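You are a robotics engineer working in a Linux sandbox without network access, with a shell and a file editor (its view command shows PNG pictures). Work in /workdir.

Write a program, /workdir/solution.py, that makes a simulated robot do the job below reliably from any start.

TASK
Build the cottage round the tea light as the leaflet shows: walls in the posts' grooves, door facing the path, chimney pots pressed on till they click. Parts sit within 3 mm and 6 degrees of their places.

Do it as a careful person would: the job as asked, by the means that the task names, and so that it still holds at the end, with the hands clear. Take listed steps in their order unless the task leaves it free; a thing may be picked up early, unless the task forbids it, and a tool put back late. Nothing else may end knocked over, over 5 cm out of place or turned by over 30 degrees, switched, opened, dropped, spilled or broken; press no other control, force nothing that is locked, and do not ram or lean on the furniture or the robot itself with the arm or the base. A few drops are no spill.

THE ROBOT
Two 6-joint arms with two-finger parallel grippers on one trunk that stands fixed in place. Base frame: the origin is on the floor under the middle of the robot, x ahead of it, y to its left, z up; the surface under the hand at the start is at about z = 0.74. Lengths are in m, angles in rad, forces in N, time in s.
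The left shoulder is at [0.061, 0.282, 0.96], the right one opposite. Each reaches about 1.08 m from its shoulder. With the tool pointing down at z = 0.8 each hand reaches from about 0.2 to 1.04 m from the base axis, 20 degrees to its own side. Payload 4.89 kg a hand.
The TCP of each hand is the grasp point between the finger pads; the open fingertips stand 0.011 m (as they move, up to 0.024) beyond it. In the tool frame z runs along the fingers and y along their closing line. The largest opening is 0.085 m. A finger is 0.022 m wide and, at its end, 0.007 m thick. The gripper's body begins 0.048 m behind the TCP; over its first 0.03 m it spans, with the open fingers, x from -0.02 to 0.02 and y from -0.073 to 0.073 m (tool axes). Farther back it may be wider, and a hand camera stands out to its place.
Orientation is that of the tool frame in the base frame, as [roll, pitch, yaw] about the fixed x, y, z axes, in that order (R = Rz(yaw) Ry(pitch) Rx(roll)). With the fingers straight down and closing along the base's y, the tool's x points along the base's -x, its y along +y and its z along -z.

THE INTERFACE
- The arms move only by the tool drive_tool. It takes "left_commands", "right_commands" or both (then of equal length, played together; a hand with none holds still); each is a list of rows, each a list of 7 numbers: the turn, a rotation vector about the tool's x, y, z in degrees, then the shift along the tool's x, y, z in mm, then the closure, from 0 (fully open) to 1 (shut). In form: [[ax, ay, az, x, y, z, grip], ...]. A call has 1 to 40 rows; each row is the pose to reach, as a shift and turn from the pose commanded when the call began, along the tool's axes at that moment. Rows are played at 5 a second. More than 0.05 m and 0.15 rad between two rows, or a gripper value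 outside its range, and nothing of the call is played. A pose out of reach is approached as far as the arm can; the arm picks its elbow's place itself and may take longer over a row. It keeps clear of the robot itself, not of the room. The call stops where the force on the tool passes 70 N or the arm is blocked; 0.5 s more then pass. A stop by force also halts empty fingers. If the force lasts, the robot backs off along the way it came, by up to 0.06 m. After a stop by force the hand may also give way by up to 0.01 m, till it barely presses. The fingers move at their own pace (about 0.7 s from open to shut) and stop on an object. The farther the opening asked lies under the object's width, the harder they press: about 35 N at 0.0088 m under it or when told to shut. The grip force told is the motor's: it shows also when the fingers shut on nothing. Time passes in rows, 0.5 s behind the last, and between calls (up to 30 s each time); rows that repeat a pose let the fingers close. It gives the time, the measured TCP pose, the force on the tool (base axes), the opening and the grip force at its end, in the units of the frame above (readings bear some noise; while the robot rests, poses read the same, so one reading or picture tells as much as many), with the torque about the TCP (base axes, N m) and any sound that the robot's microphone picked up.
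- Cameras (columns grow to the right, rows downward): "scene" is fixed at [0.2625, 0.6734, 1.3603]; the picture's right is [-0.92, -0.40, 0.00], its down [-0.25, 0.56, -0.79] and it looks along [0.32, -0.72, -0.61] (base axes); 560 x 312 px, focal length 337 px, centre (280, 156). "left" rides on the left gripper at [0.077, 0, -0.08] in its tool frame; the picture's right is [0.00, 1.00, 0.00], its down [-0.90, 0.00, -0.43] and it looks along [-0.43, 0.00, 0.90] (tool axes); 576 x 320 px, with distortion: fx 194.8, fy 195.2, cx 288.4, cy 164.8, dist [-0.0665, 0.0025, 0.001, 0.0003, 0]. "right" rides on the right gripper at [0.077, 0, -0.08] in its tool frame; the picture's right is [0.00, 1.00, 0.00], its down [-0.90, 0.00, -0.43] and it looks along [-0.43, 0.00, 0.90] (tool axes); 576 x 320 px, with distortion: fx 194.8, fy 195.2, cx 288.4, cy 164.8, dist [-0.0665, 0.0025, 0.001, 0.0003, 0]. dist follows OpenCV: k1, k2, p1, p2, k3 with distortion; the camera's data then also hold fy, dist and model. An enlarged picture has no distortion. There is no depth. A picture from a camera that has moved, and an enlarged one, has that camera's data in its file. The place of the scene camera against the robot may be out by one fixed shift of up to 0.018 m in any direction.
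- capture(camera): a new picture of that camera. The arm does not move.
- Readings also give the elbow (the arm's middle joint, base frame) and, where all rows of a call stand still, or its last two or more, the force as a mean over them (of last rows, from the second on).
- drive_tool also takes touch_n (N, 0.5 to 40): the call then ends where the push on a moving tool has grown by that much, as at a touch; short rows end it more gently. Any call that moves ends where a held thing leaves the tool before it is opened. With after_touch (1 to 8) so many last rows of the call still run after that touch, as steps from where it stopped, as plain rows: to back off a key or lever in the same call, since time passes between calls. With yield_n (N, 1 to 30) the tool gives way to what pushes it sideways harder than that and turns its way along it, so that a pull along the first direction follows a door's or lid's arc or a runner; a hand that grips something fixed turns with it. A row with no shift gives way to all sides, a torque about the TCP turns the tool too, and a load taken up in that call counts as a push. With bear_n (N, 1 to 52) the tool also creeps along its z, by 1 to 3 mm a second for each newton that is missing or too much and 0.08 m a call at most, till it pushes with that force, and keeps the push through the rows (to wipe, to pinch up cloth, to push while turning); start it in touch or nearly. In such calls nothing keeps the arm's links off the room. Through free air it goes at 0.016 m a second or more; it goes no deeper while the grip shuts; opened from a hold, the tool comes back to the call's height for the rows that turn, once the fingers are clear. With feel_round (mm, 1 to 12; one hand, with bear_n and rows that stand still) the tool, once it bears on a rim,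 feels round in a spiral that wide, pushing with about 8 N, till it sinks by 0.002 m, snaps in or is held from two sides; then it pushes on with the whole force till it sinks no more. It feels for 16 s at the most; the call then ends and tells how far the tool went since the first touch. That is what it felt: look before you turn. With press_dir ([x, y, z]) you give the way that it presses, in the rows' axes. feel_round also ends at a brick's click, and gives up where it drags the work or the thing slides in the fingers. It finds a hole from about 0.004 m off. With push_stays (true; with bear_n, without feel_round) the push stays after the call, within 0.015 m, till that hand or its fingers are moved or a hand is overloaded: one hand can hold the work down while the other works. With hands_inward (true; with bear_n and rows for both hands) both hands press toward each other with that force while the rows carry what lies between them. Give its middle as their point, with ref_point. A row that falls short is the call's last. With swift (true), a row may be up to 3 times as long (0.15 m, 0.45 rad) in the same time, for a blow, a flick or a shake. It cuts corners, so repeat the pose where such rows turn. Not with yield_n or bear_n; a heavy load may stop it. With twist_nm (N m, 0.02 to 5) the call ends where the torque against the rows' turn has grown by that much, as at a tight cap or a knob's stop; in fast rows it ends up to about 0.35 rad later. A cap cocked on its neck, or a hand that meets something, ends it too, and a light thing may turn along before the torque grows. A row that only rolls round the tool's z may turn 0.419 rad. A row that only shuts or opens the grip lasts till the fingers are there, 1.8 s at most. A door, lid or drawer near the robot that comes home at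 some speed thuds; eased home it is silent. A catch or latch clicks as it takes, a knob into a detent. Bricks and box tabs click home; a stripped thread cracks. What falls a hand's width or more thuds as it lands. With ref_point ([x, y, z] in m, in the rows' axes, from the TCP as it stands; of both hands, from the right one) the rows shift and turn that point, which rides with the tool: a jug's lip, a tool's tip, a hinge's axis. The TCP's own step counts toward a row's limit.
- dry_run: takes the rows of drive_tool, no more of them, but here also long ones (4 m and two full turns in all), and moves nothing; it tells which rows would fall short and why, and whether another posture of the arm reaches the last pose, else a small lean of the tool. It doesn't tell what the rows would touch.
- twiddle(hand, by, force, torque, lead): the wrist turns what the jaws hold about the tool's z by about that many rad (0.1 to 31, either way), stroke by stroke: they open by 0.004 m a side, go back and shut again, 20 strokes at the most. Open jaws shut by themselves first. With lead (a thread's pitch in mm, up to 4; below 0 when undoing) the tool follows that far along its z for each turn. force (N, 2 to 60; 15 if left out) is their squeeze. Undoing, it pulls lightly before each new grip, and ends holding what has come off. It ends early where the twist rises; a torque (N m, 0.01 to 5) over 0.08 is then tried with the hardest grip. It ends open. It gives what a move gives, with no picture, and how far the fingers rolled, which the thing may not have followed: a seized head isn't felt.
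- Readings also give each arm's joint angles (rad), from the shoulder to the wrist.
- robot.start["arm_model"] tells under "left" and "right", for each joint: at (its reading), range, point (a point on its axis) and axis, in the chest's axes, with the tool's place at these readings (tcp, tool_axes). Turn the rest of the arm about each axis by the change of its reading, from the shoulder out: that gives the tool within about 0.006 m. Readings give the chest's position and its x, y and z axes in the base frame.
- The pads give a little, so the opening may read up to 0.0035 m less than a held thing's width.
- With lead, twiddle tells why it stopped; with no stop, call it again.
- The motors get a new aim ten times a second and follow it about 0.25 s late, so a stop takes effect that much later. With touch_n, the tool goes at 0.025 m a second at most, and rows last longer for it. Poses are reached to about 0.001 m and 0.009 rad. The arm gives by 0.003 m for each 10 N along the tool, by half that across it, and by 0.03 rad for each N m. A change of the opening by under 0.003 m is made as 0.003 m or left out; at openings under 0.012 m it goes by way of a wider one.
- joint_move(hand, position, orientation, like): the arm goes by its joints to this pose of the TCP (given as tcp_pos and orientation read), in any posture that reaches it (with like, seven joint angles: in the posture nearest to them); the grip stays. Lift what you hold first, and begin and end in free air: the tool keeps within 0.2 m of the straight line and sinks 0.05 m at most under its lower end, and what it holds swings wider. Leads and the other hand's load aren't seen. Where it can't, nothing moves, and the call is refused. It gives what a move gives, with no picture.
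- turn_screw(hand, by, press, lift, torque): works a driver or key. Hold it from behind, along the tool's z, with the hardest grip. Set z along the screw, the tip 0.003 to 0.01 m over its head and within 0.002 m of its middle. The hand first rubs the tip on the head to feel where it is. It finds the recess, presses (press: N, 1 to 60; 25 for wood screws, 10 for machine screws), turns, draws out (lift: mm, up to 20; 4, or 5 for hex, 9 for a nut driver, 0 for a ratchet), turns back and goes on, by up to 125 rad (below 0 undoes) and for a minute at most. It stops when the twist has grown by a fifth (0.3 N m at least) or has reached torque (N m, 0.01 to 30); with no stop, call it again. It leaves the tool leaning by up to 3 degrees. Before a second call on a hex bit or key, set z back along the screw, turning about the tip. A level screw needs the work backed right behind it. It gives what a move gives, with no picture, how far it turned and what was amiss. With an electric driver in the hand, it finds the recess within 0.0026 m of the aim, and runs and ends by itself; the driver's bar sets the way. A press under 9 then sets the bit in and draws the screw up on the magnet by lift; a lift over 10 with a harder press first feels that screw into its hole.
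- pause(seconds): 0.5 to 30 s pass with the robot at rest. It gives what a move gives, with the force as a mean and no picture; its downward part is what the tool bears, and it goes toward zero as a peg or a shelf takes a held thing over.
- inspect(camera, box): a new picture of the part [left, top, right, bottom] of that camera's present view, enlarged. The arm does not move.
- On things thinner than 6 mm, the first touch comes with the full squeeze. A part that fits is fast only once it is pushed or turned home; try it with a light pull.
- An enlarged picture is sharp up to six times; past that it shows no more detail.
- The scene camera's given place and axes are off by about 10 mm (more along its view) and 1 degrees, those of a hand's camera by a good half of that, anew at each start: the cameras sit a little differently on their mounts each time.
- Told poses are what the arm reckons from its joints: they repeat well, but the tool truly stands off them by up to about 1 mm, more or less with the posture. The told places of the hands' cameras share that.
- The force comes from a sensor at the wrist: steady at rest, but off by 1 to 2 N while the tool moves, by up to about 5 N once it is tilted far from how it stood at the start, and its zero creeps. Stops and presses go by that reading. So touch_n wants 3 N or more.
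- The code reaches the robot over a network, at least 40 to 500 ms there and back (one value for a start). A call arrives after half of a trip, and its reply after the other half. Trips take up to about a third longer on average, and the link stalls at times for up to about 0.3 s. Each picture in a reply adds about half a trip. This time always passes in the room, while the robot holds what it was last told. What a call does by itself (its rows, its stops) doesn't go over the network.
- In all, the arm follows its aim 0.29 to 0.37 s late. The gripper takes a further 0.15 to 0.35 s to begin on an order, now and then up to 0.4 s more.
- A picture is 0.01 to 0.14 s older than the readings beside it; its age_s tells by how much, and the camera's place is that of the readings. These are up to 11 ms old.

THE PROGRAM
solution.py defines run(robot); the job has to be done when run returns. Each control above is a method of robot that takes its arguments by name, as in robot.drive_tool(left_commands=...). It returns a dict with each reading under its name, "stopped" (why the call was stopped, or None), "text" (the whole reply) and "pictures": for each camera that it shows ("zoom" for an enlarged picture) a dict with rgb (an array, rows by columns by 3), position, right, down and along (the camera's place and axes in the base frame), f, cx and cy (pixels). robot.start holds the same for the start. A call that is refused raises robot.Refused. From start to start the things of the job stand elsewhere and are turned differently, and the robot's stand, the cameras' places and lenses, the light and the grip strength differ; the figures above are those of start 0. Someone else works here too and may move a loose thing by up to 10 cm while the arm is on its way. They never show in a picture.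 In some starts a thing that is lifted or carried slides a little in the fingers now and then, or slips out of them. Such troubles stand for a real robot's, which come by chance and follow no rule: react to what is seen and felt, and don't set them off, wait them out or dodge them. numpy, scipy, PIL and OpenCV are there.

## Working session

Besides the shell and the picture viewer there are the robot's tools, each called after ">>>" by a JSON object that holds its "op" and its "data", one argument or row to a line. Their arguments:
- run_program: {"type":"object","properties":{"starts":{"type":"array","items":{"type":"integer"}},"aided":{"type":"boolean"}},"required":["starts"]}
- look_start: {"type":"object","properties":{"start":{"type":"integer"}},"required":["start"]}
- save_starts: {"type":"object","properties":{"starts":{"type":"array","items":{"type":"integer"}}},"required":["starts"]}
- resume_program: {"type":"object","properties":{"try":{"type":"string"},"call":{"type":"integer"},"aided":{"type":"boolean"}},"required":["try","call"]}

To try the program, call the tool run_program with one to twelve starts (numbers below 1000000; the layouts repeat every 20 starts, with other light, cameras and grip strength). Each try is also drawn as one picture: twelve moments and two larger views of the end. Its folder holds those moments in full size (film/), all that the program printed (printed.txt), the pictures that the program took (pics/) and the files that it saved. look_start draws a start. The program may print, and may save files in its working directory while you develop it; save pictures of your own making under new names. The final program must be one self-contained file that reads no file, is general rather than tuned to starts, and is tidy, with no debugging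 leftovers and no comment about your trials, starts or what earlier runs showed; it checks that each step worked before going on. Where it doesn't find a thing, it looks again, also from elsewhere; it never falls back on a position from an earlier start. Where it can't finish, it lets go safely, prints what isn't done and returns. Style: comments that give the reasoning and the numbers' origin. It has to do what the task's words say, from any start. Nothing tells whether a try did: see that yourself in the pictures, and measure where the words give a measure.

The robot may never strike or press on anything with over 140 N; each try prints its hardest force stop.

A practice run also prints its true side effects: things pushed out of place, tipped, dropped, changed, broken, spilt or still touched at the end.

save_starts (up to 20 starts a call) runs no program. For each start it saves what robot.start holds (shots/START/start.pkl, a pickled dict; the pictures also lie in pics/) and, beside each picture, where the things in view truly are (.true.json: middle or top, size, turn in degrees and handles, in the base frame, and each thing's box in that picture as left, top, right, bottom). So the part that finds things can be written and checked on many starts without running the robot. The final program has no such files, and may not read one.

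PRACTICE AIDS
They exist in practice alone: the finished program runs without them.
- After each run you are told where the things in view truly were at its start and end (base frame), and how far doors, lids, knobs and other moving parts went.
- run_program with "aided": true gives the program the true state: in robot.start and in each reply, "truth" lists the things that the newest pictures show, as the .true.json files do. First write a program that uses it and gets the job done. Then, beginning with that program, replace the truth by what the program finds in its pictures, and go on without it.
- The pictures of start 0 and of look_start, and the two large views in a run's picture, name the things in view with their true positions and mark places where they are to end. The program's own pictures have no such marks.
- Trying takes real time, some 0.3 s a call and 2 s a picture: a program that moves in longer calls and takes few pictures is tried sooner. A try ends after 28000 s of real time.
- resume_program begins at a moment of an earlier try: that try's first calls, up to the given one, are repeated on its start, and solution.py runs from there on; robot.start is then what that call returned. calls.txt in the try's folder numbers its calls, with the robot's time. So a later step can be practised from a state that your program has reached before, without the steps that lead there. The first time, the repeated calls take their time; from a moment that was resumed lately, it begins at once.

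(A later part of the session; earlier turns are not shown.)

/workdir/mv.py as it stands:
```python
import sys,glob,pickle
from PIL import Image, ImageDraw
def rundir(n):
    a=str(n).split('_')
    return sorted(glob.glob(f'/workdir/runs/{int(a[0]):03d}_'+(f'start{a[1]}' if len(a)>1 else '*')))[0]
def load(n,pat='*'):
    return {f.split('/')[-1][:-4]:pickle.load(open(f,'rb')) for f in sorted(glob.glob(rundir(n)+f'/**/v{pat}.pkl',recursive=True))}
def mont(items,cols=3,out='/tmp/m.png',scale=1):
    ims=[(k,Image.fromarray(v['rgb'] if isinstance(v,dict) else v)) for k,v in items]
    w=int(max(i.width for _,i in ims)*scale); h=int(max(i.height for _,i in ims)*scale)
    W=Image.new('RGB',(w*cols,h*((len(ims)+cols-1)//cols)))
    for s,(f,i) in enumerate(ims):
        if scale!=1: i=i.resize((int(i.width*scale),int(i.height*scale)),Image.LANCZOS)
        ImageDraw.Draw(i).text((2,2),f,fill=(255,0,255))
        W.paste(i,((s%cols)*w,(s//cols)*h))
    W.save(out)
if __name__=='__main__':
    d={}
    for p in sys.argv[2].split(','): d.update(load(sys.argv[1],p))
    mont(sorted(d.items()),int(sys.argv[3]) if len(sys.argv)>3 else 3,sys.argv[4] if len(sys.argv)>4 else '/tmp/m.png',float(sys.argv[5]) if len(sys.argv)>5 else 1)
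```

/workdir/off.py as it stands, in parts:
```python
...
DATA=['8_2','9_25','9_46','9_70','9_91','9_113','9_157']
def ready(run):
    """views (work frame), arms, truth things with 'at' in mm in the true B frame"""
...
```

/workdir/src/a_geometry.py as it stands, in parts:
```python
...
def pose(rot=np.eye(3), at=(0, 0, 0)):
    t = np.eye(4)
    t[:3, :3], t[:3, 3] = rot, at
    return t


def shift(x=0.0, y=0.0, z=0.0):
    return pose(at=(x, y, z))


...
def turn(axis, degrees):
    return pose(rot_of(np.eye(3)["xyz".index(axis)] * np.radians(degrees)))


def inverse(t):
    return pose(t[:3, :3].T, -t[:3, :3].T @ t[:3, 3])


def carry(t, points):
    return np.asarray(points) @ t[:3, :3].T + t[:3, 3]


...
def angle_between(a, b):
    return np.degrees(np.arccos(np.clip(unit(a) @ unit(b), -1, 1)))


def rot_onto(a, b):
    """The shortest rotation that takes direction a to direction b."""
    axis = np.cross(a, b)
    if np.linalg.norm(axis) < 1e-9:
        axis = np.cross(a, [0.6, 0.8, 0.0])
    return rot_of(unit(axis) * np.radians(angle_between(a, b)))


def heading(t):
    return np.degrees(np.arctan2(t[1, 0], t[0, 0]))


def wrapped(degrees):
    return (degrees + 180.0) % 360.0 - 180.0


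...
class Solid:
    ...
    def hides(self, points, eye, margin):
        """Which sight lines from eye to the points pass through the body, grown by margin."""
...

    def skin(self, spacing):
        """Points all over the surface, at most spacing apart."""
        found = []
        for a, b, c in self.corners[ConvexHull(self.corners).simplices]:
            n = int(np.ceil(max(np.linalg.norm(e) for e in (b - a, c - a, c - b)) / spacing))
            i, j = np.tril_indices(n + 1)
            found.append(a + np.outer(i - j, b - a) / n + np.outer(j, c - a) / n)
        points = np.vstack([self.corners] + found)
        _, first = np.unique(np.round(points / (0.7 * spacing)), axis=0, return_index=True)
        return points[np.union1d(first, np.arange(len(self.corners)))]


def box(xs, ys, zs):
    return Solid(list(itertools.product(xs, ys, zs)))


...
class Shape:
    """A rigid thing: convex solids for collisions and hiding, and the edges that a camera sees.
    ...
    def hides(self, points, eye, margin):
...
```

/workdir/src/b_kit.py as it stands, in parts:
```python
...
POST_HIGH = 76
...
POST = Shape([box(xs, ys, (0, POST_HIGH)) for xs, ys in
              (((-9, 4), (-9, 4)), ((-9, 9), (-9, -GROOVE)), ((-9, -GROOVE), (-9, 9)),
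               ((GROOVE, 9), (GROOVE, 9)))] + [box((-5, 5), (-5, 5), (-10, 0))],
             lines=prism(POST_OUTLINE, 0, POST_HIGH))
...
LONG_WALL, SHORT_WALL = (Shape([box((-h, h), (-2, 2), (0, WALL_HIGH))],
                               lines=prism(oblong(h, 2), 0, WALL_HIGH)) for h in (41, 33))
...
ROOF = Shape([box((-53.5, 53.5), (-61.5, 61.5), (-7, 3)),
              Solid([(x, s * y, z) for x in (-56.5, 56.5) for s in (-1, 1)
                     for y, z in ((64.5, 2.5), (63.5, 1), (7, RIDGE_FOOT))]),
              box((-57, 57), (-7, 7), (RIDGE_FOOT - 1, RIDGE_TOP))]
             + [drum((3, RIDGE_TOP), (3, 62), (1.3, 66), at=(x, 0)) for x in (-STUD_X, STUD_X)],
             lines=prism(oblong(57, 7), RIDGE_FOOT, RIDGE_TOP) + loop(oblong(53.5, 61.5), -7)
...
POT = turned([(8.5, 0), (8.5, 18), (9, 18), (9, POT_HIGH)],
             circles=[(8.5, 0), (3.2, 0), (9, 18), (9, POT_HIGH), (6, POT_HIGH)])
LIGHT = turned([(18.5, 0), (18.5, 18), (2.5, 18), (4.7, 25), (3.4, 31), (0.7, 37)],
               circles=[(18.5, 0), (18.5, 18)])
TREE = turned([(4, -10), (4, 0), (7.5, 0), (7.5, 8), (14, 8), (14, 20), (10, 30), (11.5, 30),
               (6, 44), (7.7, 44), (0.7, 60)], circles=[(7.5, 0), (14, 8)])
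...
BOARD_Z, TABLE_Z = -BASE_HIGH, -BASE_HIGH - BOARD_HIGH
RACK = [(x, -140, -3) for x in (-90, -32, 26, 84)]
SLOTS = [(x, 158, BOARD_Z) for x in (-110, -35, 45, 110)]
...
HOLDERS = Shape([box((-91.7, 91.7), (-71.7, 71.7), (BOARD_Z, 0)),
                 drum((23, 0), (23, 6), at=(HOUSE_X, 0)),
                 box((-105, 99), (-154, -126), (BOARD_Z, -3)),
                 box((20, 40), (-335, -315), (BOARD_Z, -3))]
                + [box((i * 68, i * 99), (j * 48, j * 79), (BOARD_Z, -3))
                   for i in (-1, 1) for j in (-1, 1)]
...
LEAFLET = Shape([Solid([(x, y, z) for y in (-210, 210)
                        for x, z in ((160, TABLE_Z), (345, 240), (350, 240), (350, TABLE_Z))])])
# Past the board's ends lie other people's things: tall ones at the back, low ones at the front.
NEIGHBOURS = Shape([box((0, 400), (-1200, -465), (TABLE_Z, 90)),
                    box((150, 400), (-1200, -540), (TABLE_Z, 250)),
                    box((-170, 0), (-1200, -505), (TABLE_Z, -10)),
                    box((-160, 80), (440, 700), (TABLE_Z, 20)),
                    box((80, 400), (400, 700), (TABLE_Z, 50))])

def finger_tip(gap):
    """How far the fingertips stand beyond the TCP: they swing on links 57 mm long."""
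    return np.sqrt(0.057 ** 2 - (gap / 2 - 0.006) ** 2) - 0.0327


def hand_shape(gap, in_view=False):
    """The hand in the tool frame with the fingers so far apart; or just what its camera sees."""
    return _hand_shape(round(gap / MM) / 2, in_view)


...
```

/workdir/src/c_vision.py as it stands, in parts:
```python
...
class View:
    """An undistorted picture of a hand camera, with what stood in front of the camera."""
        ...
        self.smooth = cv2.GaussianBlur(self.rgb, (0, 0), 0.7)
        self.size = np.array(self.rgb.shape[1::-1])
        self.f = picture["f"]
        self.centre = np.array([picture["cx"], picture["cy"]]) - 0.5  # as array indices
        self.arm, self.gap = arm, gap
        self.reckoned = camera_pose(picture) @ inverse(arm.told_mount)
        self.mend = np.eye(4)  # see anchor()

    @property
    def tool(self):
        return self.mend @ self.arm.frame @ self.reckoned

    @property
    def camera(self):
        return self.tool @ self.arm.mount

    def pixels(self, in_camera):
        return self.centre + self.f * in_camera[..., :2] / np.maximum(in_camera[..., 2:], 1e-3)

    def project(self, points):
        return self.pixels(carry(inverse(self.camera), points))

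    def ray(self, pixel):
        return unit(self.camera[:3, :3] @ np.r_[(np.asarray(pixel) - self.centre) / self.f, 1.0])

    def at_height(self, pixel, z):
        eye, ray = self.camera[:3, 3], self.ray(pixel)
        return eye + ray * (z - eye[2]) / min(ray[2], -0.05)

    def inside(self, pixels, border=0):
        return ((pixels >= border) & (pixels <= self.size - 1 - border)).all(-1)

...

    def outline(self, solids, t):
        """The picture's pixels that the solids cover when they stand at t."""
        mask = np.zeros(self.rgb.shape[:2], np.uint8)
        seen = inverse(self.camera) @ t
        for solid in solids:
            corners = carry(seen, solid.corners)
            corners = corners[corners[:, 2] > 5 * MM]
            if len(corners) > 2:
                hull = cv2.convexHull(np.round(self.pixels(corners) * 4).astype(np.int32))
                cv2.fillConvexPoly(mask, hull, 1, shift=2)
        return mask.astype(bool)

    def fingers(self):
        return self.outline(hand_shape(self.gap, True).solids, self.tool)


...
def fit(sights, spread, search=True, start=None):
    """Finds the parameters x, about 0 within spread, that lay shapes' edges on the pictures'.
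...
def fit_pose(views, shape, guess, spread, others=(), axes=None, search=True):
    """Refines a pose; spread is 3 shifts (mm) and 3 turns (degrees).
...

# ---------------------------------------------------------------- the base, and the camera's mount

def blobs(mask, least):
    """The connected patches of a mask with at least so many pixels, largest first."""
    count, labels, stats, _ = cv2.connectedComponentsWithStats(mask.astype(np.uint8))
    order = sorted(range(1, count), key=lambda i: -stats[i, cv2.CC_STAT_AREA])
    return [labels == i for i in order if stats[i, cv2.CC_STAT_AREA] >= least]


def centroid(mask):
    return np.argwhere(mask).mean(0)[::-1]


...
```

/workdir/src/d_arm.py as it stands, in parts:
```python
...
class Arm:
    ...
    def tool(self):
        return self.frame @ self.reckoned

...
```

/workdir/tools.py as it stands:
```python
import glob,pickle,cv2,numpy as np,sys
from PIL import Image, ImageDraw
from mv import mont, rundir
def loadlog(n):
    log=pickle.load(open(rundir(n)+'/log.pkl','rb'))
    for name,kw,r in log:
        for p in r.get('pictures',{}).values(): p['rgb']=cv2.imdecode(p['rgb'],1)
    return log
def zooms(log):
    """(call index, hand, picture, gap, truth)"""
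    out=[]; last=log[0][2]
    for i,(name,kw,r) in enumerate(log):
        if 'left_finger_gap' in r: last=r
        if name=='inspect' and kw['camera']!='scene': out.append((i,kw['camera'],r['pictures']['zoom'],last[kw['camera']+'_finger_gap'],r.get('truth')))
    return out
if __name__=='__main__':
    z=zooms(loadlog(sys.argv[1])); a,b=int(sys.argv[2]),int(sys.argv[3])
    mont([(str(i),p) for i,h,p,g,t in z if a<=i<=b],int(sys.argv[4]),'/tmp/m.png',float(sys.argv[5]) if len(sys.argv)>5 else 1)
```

View /tmp/m.png

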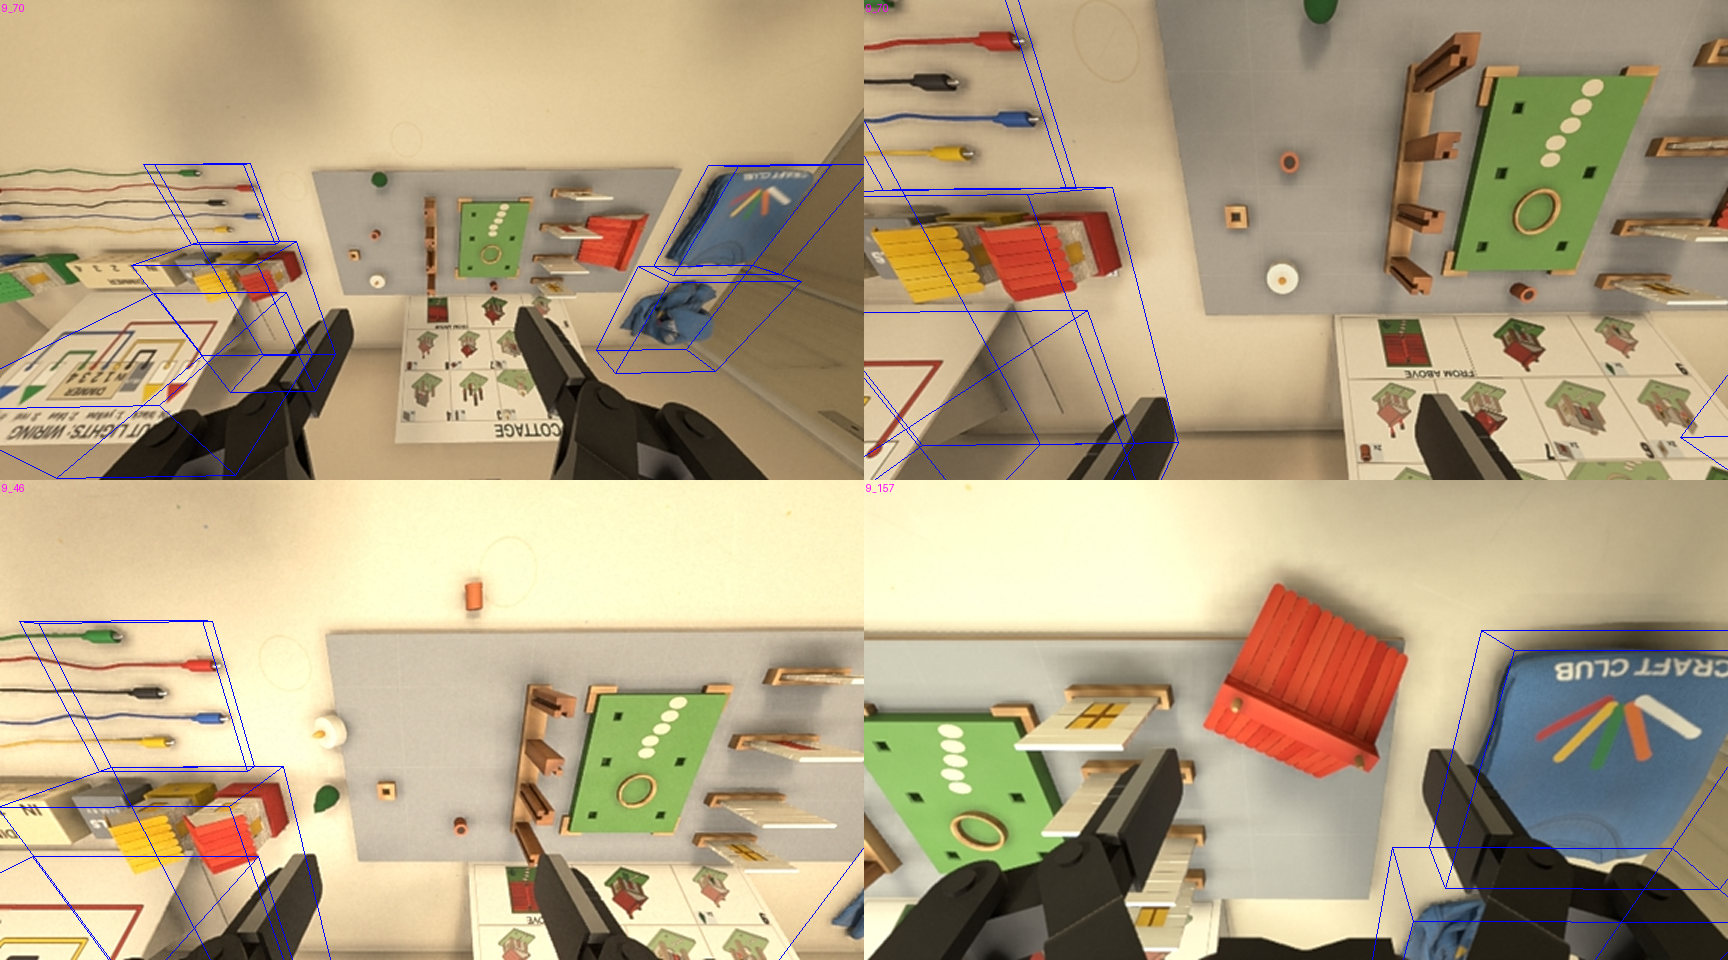

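```bash
cd /workdir && python3 - <<'EOF'
p='src/b_kit.py'; s=open(p).read()
a=s.index('NEIGHBOURS = '); b=s.index('\n\ndef finger_tip')
s=s[:a]+'''NEIGHBOURS = Shape([box((20, 400), (-1200, -452), (TABLE_Z, 95)),
                    box((150, 400), (-1200, -500), (TABLE_Z, 250)),
                    box((-170, 20), (-1200, -505), (TABLE_Z, -10)),
                    box((-140, 80), (425, 700), (TABLE_Z, 20)),
                    box((80, 400), (400, 700), (TABLE_Z, 50))])
'''+s[b:]
open(p,'w').write(s)
p='src/c_vision.py'; s=open(p).read()
s=s.replace('''    @property
    def camera(self):
        return self.tool @ self.arm.mount
''','''    @property
    def camera(self):
        return self.tool @ self.arm.mount

    @functools.cached_property
    def hues(self):
        """log(red / green) and log(green / blue), both 0 on the grey board in light or shade."""
        r, g, b = np.moveaxis(np.log((self.smooth + 3) / self.arm.grey), 2, 0)
        return r - g, g - b

    def scale(self, point):
        """Pixels per metre at that point."""
        return self.f / max(carry(inverse(self.camera), point)[2], 0.02)
''')
s=s.replace('''    def outline(self, solids, t):
        """The picture's pixels that the solids cover when they stand at t."""
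        mask = np.zeros(self.rgb.shape[:2], np.uint8)
        seen = inverse(self.camera) @ t
        for solid in solids:
            corners = carry(seen, solid.corners)
            corners = corners[corners[:, 2] > 5 * MM]
            if len(corners) > 2:
                hull = cv2.convexHull(np.round(self.pixels(corners) * 4).astype(np.int32))
                cv2.fillConvexPoly(mask, hull, 1, shift=2)
        return mask.astype(bool)

    def fingers(self):
        return self.outline(hand_shape(self.gap, True).solids, self.tool)
''','''    def outline(self, things, margin=0.0):
        """The pixels that the (shape, pose) things cover, each grown by margin."""
        mask = np.zeros(self.rgb.shape[:2], np.uint8)
        for shape, t in things:
            seen = inverse(self.camera) @ t
            for solid in shape.solids:
                corners = carry(seen, solid.corners + margin * np.sign(solid.corners - solid.middle))
                if corners[:, 2].max() > 10 * MM:
                    corners[:, 2] = np.maximum(corners[:, 2], 10 * MM)
                    hull = cv2.convexHull(np.round(self.pixels(corners) * 4).astype(np.int32))
                    cv2.fillConvexPoly(mask, hull, 1, shift=2)
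        return mask.astype(bool)

    def fingers(self):
        return self.outline([(hand_shape(self.gap, True), self.tool)], 1 * MM)
''')
s=s.replace('''

# ---------------------------------------------------------------- the base, and the camera's mount
''','''

def anchor(view, landmarks, others):
    """Shifts a view so that the (shape, pose) landmarks show where they are known to be.

    An arm errs by a millimetre or so. What is then measured in this view is right against the
    landmarks all the same. Returns the share of their edges that was found.
    """
    back = inverse(view.camera)
    sights = [(view, shape, lambda x, t=t: back @ shift(*-x) @ t,
               [other for other in others if other[1] is not t]) for shape, t in landmarks]
    result = fit(sights, [1.2 * MM] * 3)
    if result.support > 0.4:
        view.mend = shift(*result.x) @ view.mend
    return result.support


# ---------------------------------------------------------------- the base, and the camera's mount
''')
open(p,'w').write(s)
EOF
cat > src/e_parts.py <<'EOF'


# ---------------------------------------------------------------- kinds of parts

class Kind:
    """What is known of a kind of part.

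    hue: the ranges of View.hues that its paint has; painted: the solids with that paint.
    spins: turns about its z that leave it the same; twins: turns that leave much the same outline.
    holds: (height of the pads' middle, turn of the closing line, width) for each way to grip it.
    bites: how far the fingertips may reach past that middle, best first.
    entry: how deep it slides into its place.
    """

    def __init__(self, name, shape, hue, painted, spins, twins, holds, bites, entry):
        self.name, self.shape, self.hue, self.spins, self.twins = name, shape, hue, spins, twins
        self.holds = [(shift(z=high * MM) @ turn("z", yaw), width * MM) for high, yaw, width in holds]
        self.bites, self.entry = np.array(bites) * MM, entry * MM
        self.round = len(spins) > 4
        paint = Shape(shape.solids[painted])
        self.paint_middle, self.paint_radius = paint.middle, paint.radius
        skin = np.vstack([solid.skin(paint.radius / 2.5) for solid in paint.solids])
        self.paint = skin[::1 + len(skin) // 120] - paint.middle

    def mask(self, view):
        (red, yellow), (reds, yellows) = view.hues, self.hue
        return (reds[0] < red) & (red < reds[1]) & (yellows[0] < yellow) & (yellow < yellows[1])


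ALL_ROUND = range(0, 360, 15)
WHOLE = slice(None)
OVER = turn("x", 180)
# The tea light's white is the table's, so it is told by its flame.
TEA_LIGHT = Kind("tea light", LIGHT, ((0.0, 0.38), (0.47, 9)), slice(1, None), ALL_ROUND, [OVER],
                 [(14, 0, 37)], (5.5, 3.5, 1.5), 6)
CORNER_POST = Kind("post", POST, ((0.29, 0.62), (0.17, 9)), slice(0, 4), [0],
                   [flip @ turn("z", a) for flip in (np.eye(4), OVER) for a in (0, 90, 180, 270)],
                   [(64, a, 18) for a in (0, 90, 180, 270)], (14, 10, 6, 3), 10)
PLAIN_WALL, WINDOW_WALL, DOOR_WALL = (
    Kind(name, shape, ((-0.05, 9), (0.06, 9)), WHOLE, [0, 180], [turn("y", a) for a in (90, 180, 270)],
         [(64, a, 4) for a in (0, 180)], (12, 8), POST_HIGH)
    for name, shape in (("plain wall", LONG_WALL), ("window wall", SHORT_WALL), ("door wall", LONG_WALL)))
COTTAGE_ROOF = Kind("roof", ROOF, ((0.7, 9), (0.1, 9)), slice(1, 3), [0, 180], [turn("z", 90)],
                    [(49, a, 14) for a in (0, 180)], (7, 5, 3), 7)
CHIMNEY_POT = Kind("chimney pot", POT, ((0.35, 0.72), (0.17, 9)), WHOLE, ALL_ROUND, [OVER],
                   [(11, 0, 18)], (8, 6, 4, 2), 11)
FIR_TREE = Kind("fir tree", TREE, ((-9, -0.36), (0.15, 9)), slice(2, None), ALL_ROUND, [OVER],
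                [(15, 0, 28)], (9, 6, 3), 10)


class Part:
    """One part: where it was last seen (None when lost), and where it is to go once it sits."""

    def __init__(self, kind, t=None):
        self.kind, self.pose = kind, t
        self.seated = False


# ---------------------------------------------------------------- telling a part's pose from pictures

def tilt(t):
    return angle_between(t[:3, 2], UP)


def ground(point):
    """Height of the base, board or table under a point."""
    x, y = np.abs(point[:2]) / MM
    return MM * (0 if x < 92 and y < 72 else BOARD_Z if x < 155 and y < 380 else TABLE_Z)


def patches(view, kind, known, point):
    """(patches of a kind's paint that no known thing explains, the pixels that those things hide).

    The patches must be of a size that such a part can have near point.
    """
    hidden = view.outline(known, 1.5 * MM) | view.fingers()
    size = kind.paint_radius * view.scale(point)
    mask = kind.mask(view) & ~hidden
    if size > 15:
        mask = ndimage.binary_opening(mask, iterations=1)
    found = [ndimage.binary_fill_holes(m) for m in blobs(mask, max(4, 0.12 * size ** 2))]
    return [m for m in found if m.sum() < 6 * size ** 2], hidden


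def meeting_point(views, pixels):
    """The point nearest to the sight lines through the pixels."""
    across = [np.eye(3) - np.outer(*[v.ray(p)] * 2) for v, p in zip(views, pixels)]
    return np.linalg.solve(sum(across), sum(a @ v.camera[:3, 3] for a, v in zip(across, views)))


@functools.cache
def orientations(is_round):
    """Rotations some 12 degrees apart; a round part needs none about its own axis."""
    k = np.arange(300)
    z = 1 - k / 149.5
    axes = np.c_[np.sqrt(1 - z * z) * np.cos(2.39996 * k), np.sqrt(1 - z * z) * np.sin(2.39996 * k), z]
    return np.array([rot_onto(UP, axis) @ turn("z", a)[:3, :3] for axis in axes
                     for a in ([0] if is_round else range(0, 180, 12))])


def outline_poses(kind, views, allowed, middle, count):
    """The poses, well apart, in which the part's paint falls best inside the allowed pixels."""
    rots = orientations(kind.round)
    spokes = np.einsum("nij,pj->npi", rots, kind.paint)
    middles = np.tile(middle, (len(rots), 1))
    nearest = [ndimage.distance_transform_edt(~mask, return_distances=False, return_indices=True)
               for mask in allowed]
    for _ in range(4):
        pull, cost = np.zeros_like(middles), np.zeros(len(rots))
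        for view, (rows, columns) in zip(views, nearest):
            u, v = np.moveaxis(np.clip(np.rint(view.project(spokes + middles[:, None])), 0,
                                       view.size - 1).astype(int), 2, 0)
            way_in = np.stack([columns[v, u] - u, rows[v, u] - v], 2) / view.scale(middle)
            outside = np.linalg.norm(way_in, axis=2)
            cost += (outside ** 2).mean(1)
            pull += way_in.sum(1) / ((outside > 0).sum(1)[:, None] + 3) @ view.camera[:3, :2].T
        middles += pull / len(views)
    picked = []
    for i in np.argsort(cost):
        if all(np.trace(rots[i].T @ rots[j]) < 1 + 2 * np.cos(np.radians(20)) for j in picked):
            picked.append(i)
        if len(picked) == count:
            break
    return [pose(rots[i], middles[i] - rots[i] @ kind.paint_middle) for i in picked]


def merit(result):
    """Edges found count for a pose and edges missing count against it."""
    return result.count * (result.support - 0.55)


def painted_share(kind, views, t, known):
    """How much of the part's paint shows where the pose t has it."""
    shares = []
    for view in views:
        points = carry(t, 0.8 * kind.paint + kind.paint_middle)
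        pixels = view.project(points)
        free = ~view.fingers() & view.inside(np.zeros(2))
        keep = view.inside(pixels)
        for shape, at in known:
            keep &= ~shape.hides(carry(inverse(at), points), carry(inverse(at), view.camera[:3, 3]), 0.0)
        u, v = np.rint(pixels[keep]).astype(int).T
        shares += list(ndimage.binary_fill_holes(kind.mask(view))[v, u][free[v, u]])
    return np.mean(shares) if shares else 0.0


def read_pose(kind, views, point, known):
    """Fits of a part of that kind near point, the best first; none if its paint doesn't show."""
    masks, allowed = [], []
    for view in views:
        found, hidden = patches(view, kind, known, point)
        if not found:
            return []
        masks.append(min(found, key=lambda m: np.linalg.norm(centroid(m) - view.project(point))))
        allowed.append(masks[-1] | hidden)
    middle = meeting_point(views, [centroid(m) for m in masks])
    about_paint = pose(at=kind.paint_middle)
    slack = 1.0 + 0.03 * kind.paint_radius / MM

    def refined(t):
        t = fit_pose(views, kind.shape, t, [slack] * 3 + [8, 8, 0 if kind.round else 8], known,
                     axes=t @ about_paint).pose
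        return fit_pose(views, kind.shape, t, [1, 1, 1, 3, 3, 0 if kind.round else 3], known, search=False)

    guesses = outline_poses(kind, views, allowed, middle, 4)
    if kind.round:
        guesses.append(pose(at=middle - kind.paint_middle))
    fits = sorted(map(refined, guesses), key=merit, reverse=True)
    fits += [refined(fits[0].pose @ about_paint @ twin @ inverse(about_paint)) for twin in kind.twins]
    return sorted(fits, key=merit, reverse=True)


def stood_up(kind, views, result, known):
    """The fit made exactly upright on the ground, if that suits the pictures as well."""
    t = result.pose
    foot = ground(t[:3, 3]) - kind.shape.corners[:, 2].min()
    if tilt(t) > 8 or abs(t[2, 3] - foot) > 4 * MM:
        return result
    upright = shift(*carry(t, kind.shape.middle)[:2], foot) @ turn("z", heading(t))
    other = fit_pose(views, kind.shape, upright, [1, 1, 0.5, 0, 0, 0 if kind.round else 2], known)
    return other if other.support > result.support - 0.06 else result
EOF
cat > t4.py <<'EOF'
from off import *
I=np.eye(4); ims=[]
for run in DATA:
    views,arms,truth=ready(run)
    known=[(HOLDERS,I),(LEAFLET,I),(NEIGHBOURS,I)]+[(POST,shift(*np.array(p)*MM)@turn('z',y)) for p,y in zip(RACK,(-90,0,180,-90))]+[(sh,shift(*np.array(p)*MM)@turn('z',90)) for p,sh in zip(SLOTS,(SHORT_WALL,LONG_WALL,LONG_WALL,SHORT_WALL))]
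    for k in list(range(7,15,2))+[len(views)-2]:
        vs=views[k:k+2]; P=meeting_point(vs,[v.size/2 for v in vs])
        t=min([t for t in truth if any(w in t['name'] for w in('pot','tea','tree','roof'))],key=lambda t:np.linalg.norm(t['at']*MM-P))
        if k>20: t=[t for t in truth if 'roof' in t['name']][0]
        kind={'pot':CHIMNEY_POT,'light':TEA_LIGHT,'tree':FIR_TREE,'roof':COTTAGE_ROOF}[t['name'].split()[-1]]
        t0=time.time(); fits=read_pose(kind,vs,t['at']*MM+np.array([.005,-.005,0]),known)
        if not fits: print(run,kind.name,'NONE'); continue
        r=stood_up(kind,vs,fits[0],known)
        rival=[merit(f) for f in fits if angle_between(f.pose[:3,2],r.pose[:3,2])>20]
        print(f"{run:6s}{kind.name:12s} err",(carry(r.pose,kind.shape.middle)/MM-t['at']).round(1),f"tilt {tilt(r.pose):.1f}/{t['tilt']} sup {r.support:.2f} merit {merit(fits[0]):.0f} rival {max(rival+[-99]):.0f} paint {painted_share(kind,vs,r.pose,known):.2f} t {time.time()-t0:.1f}", f"yaw {wrapped(2*(heading(r.pose)-t['yaw']-90))/2:.1f}" if k>20 else '')
EOF
python3 t4.py
```

```text
8_2   tea light    err [ 0.5 -0.6  0.7] tilt 27.4/27 sup 0.85 merit 57 rival -28 paint 0.98 t 0.5 
8_2   fir tree     err [ 0.6 -0.   0. ] tilt 0.0/0 sup 0.93 merit 22 rival -15 paint 0.99 t 0.5 
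8_2   chimney pot  err [ 0.2 -0.1  0.1] tilt 0.0/0 sup 0.82 merit 54 rival -7 paint 1.00 t 0.6 
8_2   chimney pot  err [ 0.1 -0.2 -0.2] tilt 0.0/0 sup 0.82 merit 55 rival 1 paint 1.00 t 0.6 
8_2   roof         err [ 1.2 -0.2 -0.6] tilt 0.0/0 sup 0.83 merit 72 rival -32 paint 1.00 t 1.2 yaw 0.5
9_25  tea light    err [-0.4 -0.5 -0. ] tilt 29.2/30 sup 0.90 merit 53 rival -42 paint 0.96 t 0.5 
9_25  fir tree     err [ 0.5 -0.1 -0. ] tilt 0.0/0 sup 0.92 merit 21 rival -55 paint 1.00 t 0.5 
9_25  chimney pot  err [ 0.4 -0.  -0.2] tilt 0.0/0 sup 0.81 merit 51 rival -5 paint 1.00 t 0.6 
9_25  chimney pot  err [ 0.4 -0.2 -0.3] tilt 0.0/0 sup 0.77 merit 45 rival -1 paint 1.00 t 0.6 
9_25  roof         err [ 4.8  3.5 -1.6] tilt 87.2/0 sup 0.36 merit -46 rival -62 paint 0.97 t 0.9 yaw -77.0
9_46  tea light    err [-3.5 -0.1 -0.4] tilt 29.9/30 sup 0.80 merit 47 rival -36 paint 0.96 t 0.5 
9_46  fir tree     err [-2.7 -0.1 -0.2] tilt 0.0/0 sup 0.86 merit 17 rival -50 paint 0.97 t 0.5 
9_46  chimney pot  err [ 4.6 -0.9 -7.6] tilt 6.4/0 sup 0.41 merit -25 rival -26 paint 0.53 t 0.6 
9_46  chimney pot  err [-1.9  1.6 -0.5] tilt 91.4/90 sup 0.64 merit 20 rival -6 paint 1.00 t 0.6 
9_46  roof         err [  0.1   1.9 -30. ] tilt 113.6/0 sup 0.39 merit -35 rival -64 paint 0.96 t 0.8 yaw -72.3
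9_70  tea light    err [-0.3 -0.3  0.3] tilt 0.0/0 sup 0.91 merit 55 rival -45 paint 0.99 t 0.5 
9_70  fir tree     err [ 0.1  0.2 -0.3] tilt 0.0/0 sup 0.95 merit 24 rival -65 paint 1.00 t 0.5 
9_70  chimney pot  err [-0.  -0.1 -0.4] tilt 0.0/0 sup 0.80 merit 52 rival -7 paint 1.00 t 0.6 
9_70  chimney pot  err [-0.2 -0.5  0.3] tilt 0.0/0 sup 0.74 merit 43 rival 1 paint 0.84 t 0.6 
9_70  roof         err [-7.1 -0.6 -0.9] tilt 86.6/0 sup 0.43 merit -34 rival -48 paint 0.95 t 0.9 yaw 86.8
9_91  tea light    err [ 0.3 -0.1  0.4] tilt 0.0/0 sup 0.90 merit 50 rival -41 paint 0.82 t 0.5 
9_91  fir tree     err [ 0.3 -0.7 -0.1] tilt 106.2/107 sup 0.76 merit 36 rival 4 paint 0.96 t 0.5 
9_91  chimney pot  err [ 0.2 -0.2 -0.2] tilt 0.0/0 sup 0.81 merit 51 rival -5 paint 1.00 t 0.5 
9_91  chimney pot  err [ 0.6 -0.2 -0.2] tilt 91.1/90 sup 0.77 merit 51 rival 12 paint 1.00 t 0.5 
9_91  roof         err [ 8.7 -2.7 -8.2] tilt 16.9/0 sup 0.50 merit -14 rival -50 paint 0.98 t 0.8 yaw 1.7
9_113 tea light    err [ 0.3 -0.1  0.4] tilt 0.0/0 sup 0.76 merit 30 rival -29 paint 0.92 t 0.5 
9_113 fir tree     err [ 0.7 -0.4 -0. ] tilt 0.0/0 sup 0.95 merit 22 rival -6 paint 1.00 t 0.5 
9_113 chimney pot  err [ 0.2 -0.3 -0. ] tilt 0.0/0 sup 0.75 merit 40 rival -7 paint 1.00 t 0.6 
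9_113 chimney pot  err [-0.1 -0.  -0.5] tilt 89.7/90 sup 0.81 merit 55 rival 20 paint 1.00 t 0.6 
9_113 roof         err [ 0.1  0.3 -0.3] tilt 0.0/0 sup 0.85 merit 82 rival -39 paint 1.00 t 0.9 yaw 0.3
9_157 tea light    err [-0.3 -0.4 -0.7] tilt 30.9/31 sup 0.89 merit 65 rival -44 paint 0.99 t 0.5 
9_157 fir tree     err [-1.1  0.1  0.1] tilt 106.5/107 sup 0.74 merit 38 rival -5 paint 0.94 t 0.5 
9_157 chimney pot  err [-0.2 -0.2 -0.9] tilt 0.0/0 sup 0.80 merit 49 rival -6 paint 1.00 t 0.6 
9_157 chimney pot  err [-0.6  0.1 -0.6] tilt 0.0/0 sup 0.79 merit 49 rival -3 paint 1.00 t 0.6 
9_157 roof         err [ 0.3 -0.  -0.6] tilt 0.0/0 sup 0.82 merit 77 rival -60 paint 0.99 t 0.9 yaw -0.0
```

```bash
cd /workdir && python3 - <<'EOF'
p='src/e_parts.py'; s=open(p).read()
a=s.index('def outline_poses'); b=s.index('def merit')
s=s[:a]+'''def outline_poses(kind, views, masks, hiddens, middle):
    """The poses, well apart, whose outlines match the masks best; the first is an upright one.

    Outlines are compared by how far they reach in twelve directions. A part may reach past its
    mask where something hides it.
    """
    rots = orientations(kind.round)
    spokes = np.einsum("nij,pj->npi", rots, kind.paint)
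    middles = np.tile(middle, (len(rots), 1))
    rose = np.array([[np.cos(a), np.sin(a)] for a in np.arange(12) * np.pi / 6])
    borders = []
    for mask, hidden in zip(masks, hiddens):
        pixels = np.argwhere(mask)[:, ::-1]
        u, v = pixels[(pixels @ rose.T).argmax(0)].T
        cut = ndimage.binary_dilation(hidden, iterations=3, border_value=1)[v, u]
        borders.append(((pixels @ rose.T).max(0), cut))
    for _ in range(3):
        normal, pull, cost = 1e-3 * np.eye(3), np.zeros_like(middles), np.zeros(len(rots))
        for view, (border, cut) in zip(views, borders):
            short = (border - (view.project(spokes + middles[:, None]) @ rose.T).max(1)) / view.scale(middle)
            short = np.where(cut & (short < 0), 0.2 * short, short)
            ways = rose @ view.camera[:3, :2].T
            normal, pull, cost = normal + ways.T @ ways, pull + short @ ways, cost + np.abs(short).mean(1)
        middles += pull @ np.linalg.inv(normal)
    order = np.argsort(cost)
    picked = [next(i for i in order if rots[i, 2, 2] > 0.9999)]
    for i in order:
        if len(picked) < 5 and all(np.trace(rots[i].T @ rots[j]) < 2.9 for j in picked):  # 18 degrees
            picked.append(i)
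    return [pose(rots[i], middles[i] - rots[i] @ kind.paint_middle) for i in picked]


'''+s[b:]
s=s.replace('''        skin = np.vstack([solid.skin(paint.radius / 2.5) for solid in paint.solids])
        self.paint = skin[::1 + len(skin) // 120] - paint.middle
''','''        self.paint = paint.corners[ConvexHull(paint.corners).vertices] - paint.middle
''')
s=s.replace('''    masks, allowed = [], []
''','''    masks, hiddens = [], []
''').replace("allowed.append(masks[-1] | hidden)","hiddens.append(hidden)")
s=s.replace('''    guesses = outline_poses(kind, views, allowed, middle, 4)
    if kind.round:
        guesses.append(pose(at=middle - kind.paint_middle))
    fits = sorted(map(refined, guesses), key=merit, reverse=True)
''','''    fits = sorted(map(refined, outline_poses(kind, views, masks, hiddens, middle)), key=merit, reverse=True)
''')
s=s.replace("        free = ~view.fingers() & view.inside(np.zeros(2))\n","        free = ~view.fingers()\n")
open(p,'w').write(s)
p='src/a_geometry.py'; s=open(p).read()
a=s.index('    def skin(self, spacing):'); b=s.index('def box(')
s=s[:a].rstrip()+'\n\n\n'+s[b:]
open(p,'w').write(s)
EOF
python3 t4.py | awk '{print}' | grep -E "roof|9_46|/107|/90|/3|/27" ; python3 - <<'EOF'
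from off import *
for run in('9_46','9_91'):
  log=loadlog(run); views,arms,truth=ready(run)
  print(run,(inverse(arms['right'].told_mount)@arms['right'].mount)[:3,3]*1000, inverse(arms['right'].frame)[:3,3], inverse(arms['left'].frame)[:3,3])
  k=0
  for i,(n,kw,r) in enumerate(log):
    if n=='inspect':
        if k<15:
            p=log[i-1][2]; tool=inverse(arms['right'].frame)@views[k].tool
            print(k,'elbow',p['right_joint angles'][3],'moved since',((tool[:3,3]-p['right_tcp_pos'])*1000).round(1),p['stopped'] and p['stopped'][:40],r['pictures']['zoom']['age_s'],end=' | ' if k%2==0 else '\n')
        k+=1
  print()
EOF
```

```text
8_2   tea light    err [ 0.5 -0.6  0.7] tilt 27.4/27 sup 0.85 merit 58 rival -45 paint 0.99 t 0.6 
8_2   roof         err [ 1.2 -0.2 -0.6] tilt 0.0/0 sup 0.83 merit 72 rival -32 paint 1.00 t 1.1 yaw 0.5
9_25  tea light    err [-0.4 -0.5 -0. ] tilt 29.2/30 sup 0.89 merit 53 rival -42 paint 0.95 t 0.5 
9_25  roof         err [ 0.1 -0.1 -0.6] tilt 0.0/0 sup 0.78 merit 60 rival -49 paint 1.00 t 0.8 yaw 0.0
9_46  tea light    err [-3.5 -0.1 -0.4] tilt 29.9/30 sup 0.80 merit 48 rival -42 paint 0.95 t 0.6 
9_46  fir tree     err [-2.7 -0.1 -0.1] tilt 0.0/0 sup 0.86 merit 18 rival -38 paint 0.95 t 0.5 
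9_46  chimney pot  err [ 2.4 -0.6 -9.8] tilt 177.3/0 sup 0.41 merit -26 rival -26 paint 0.61 t 0.5 
9_46  chimney pot  err [-2.2  1.5 -0.3] tilt 89.7/90 sup 0.68 merit 29 rival -4 paint 1.00 t 0.5 
9_46  roof         err [ 2.8  0.5 -0.6] tilt 0.0/0 sup 0.79 merit 67 rival -99 paint 0.94 t 0.8 yaw -0.5
9_70  roof         err [ 0.3  0.  -0.4] tilt 0.0/0 sup 0.85 merit 74 rival -99 paint 1.00 t 0.8 yaw -0.1
9_91  fir tree     err [ 0.3 -0.7 -0.1] tilt 106.2/107 sup 0.77 merit 38 rival 5 paint 0.94 t 0.5 
9_91  chimney pot  err [ 0.6 -0.2 -0.2] tilt 91.1/90 sup 0.77 merit 50 rival 12 paint 1.00 t 0.5 
9_91  roof         err [ 2.2 -0.1 -0.1] tilt 0.0/0 sup 0.81 merit 74 rival -99 paint 1.00 t 0.8 yaw 0.1
9_113 chimney pot  err [-0.1 -0.  -0.5] tilt 89.7/90 sup 0.82 merit 57 rival 20 paint 1.00 t 0.5 
9_113 roof         err [ 0.1  0.3 -0.3] tilt 0.0/0 sup 0.85 merit 82 rival -14 paint 1.00 t 0.7 yaw 0.3
9_157 tea light    err [-0.3 -0.4 -0.7] tilt 30.9/31 sup 0.89 merit 65 rival -41 paint 0.99 t 0.4 
9_157 fir tree     err [-1.1  0.1  0.1] tilt 106.5/107 sup 0.75 merit 38 rival -5 paint 0.91 t 0.5 
9_157 roof         err [ 0.3 -0.  -0.6] tilt 0.0/0 sup 0.82 merit 77 rival -20 paint 0.97 t 0.7 yaw -0.0
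9_46 [ 2.627 -0.365  0.294] [0.771 0.06  0.765] [0.771 0.06  0.765]
0 elbow 1.272 moved since [-0.1 -0.5  0.3] None 0.032 | 1 elbow 1.367 moved since [-0.3 -0.3 -0.3] None 0.03
2 elbow 0.586 moved since [ 0.3 -1.5  0.2] None 0.033 | 3 elbow 0.681 moved since [ 1.1  0.4 -0. ] None 0.018
4 elbow 0.555 moved since [-0.1 -0.5 -0. ] None 0.017 | 5 elbow 1.272 moved since [ 0.1 -0.7  0.2] None 0.039
6 elbow 0.745 moved since [-0.  -0.3  0.3] None 0.041 | 7 elbow 1.344 moved since [-0.  -0.1  0.1] None 0.018
8 elbow 1.799 moved since [ 0.1 -0.2  0.2] None 0.024 | 9 elbow 0.969 moved since [ 0.3 -0.5  0.1] None 0.027
10 elbow 1.527 moved since [ 0.2 -0.7 -0.1] None 0.023 | 11 elbow 0.405 moved since [ 0.2 -0.7  0.1] None 0.021
12 elbow 1.213 moved since [ 0.  -0.5 -0. ] None 0.017 | 13 elbow 1.667 moved since [-0.1 -0.2 -0. ] None 0.039
14 elbow 2.028 moved since [ 0.4 -0.4 -0.1] None 0.035 | 
9_91 [-0.906  3.592 -2.103] [ 0.769 -0.088  0.765] [ 0.769 -0.09   0.765]
0 elbow 1.271 moved since [-0.1  0.3  0.4] None 0.028 | 1 elbow 1.681 moved since [-0.2 -0.1  0.2] None 0.029
2 elbow 1.042 moved since [0.8 1.1 0.5] None 0.039 | 3 elbow 1.093 moved since [-0.8  0.8  0.1] None 0.018
4 elbow 1.011 moved since [-0.1  0.1  0. ] None 0.04 | 5 elbow 1.386 moved since [0.  0.4 0.1] None 0.029
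6 elbow 0.897 moved since [-0.   0.5  0.5] None 0.045 | 7 elbow 0.763 moved since [0.2 0.2 0.2] None 0.041
8 elbow 1.401 moved since [-0.   0.1  0.1] None 0.014 | 9 elbow 1.81 moved since [-0.2  0.4  0.3] None 0.018
10 elbow 2.15 moved since [0.2 0.  0.2] None 0.021 | 11 elbow 1.203 moved since [-0.1  0.5  0.3] None 0.042
12 elbow 1.695 moved since [0.3 0.4 0. ] None 0.025 | 13 elbow 1.806 moved since [0.  0.2 0.3] None 0.042
14 elbow 2.189 moved since [0.1 0.6 0.4] None 0.024 | 
```

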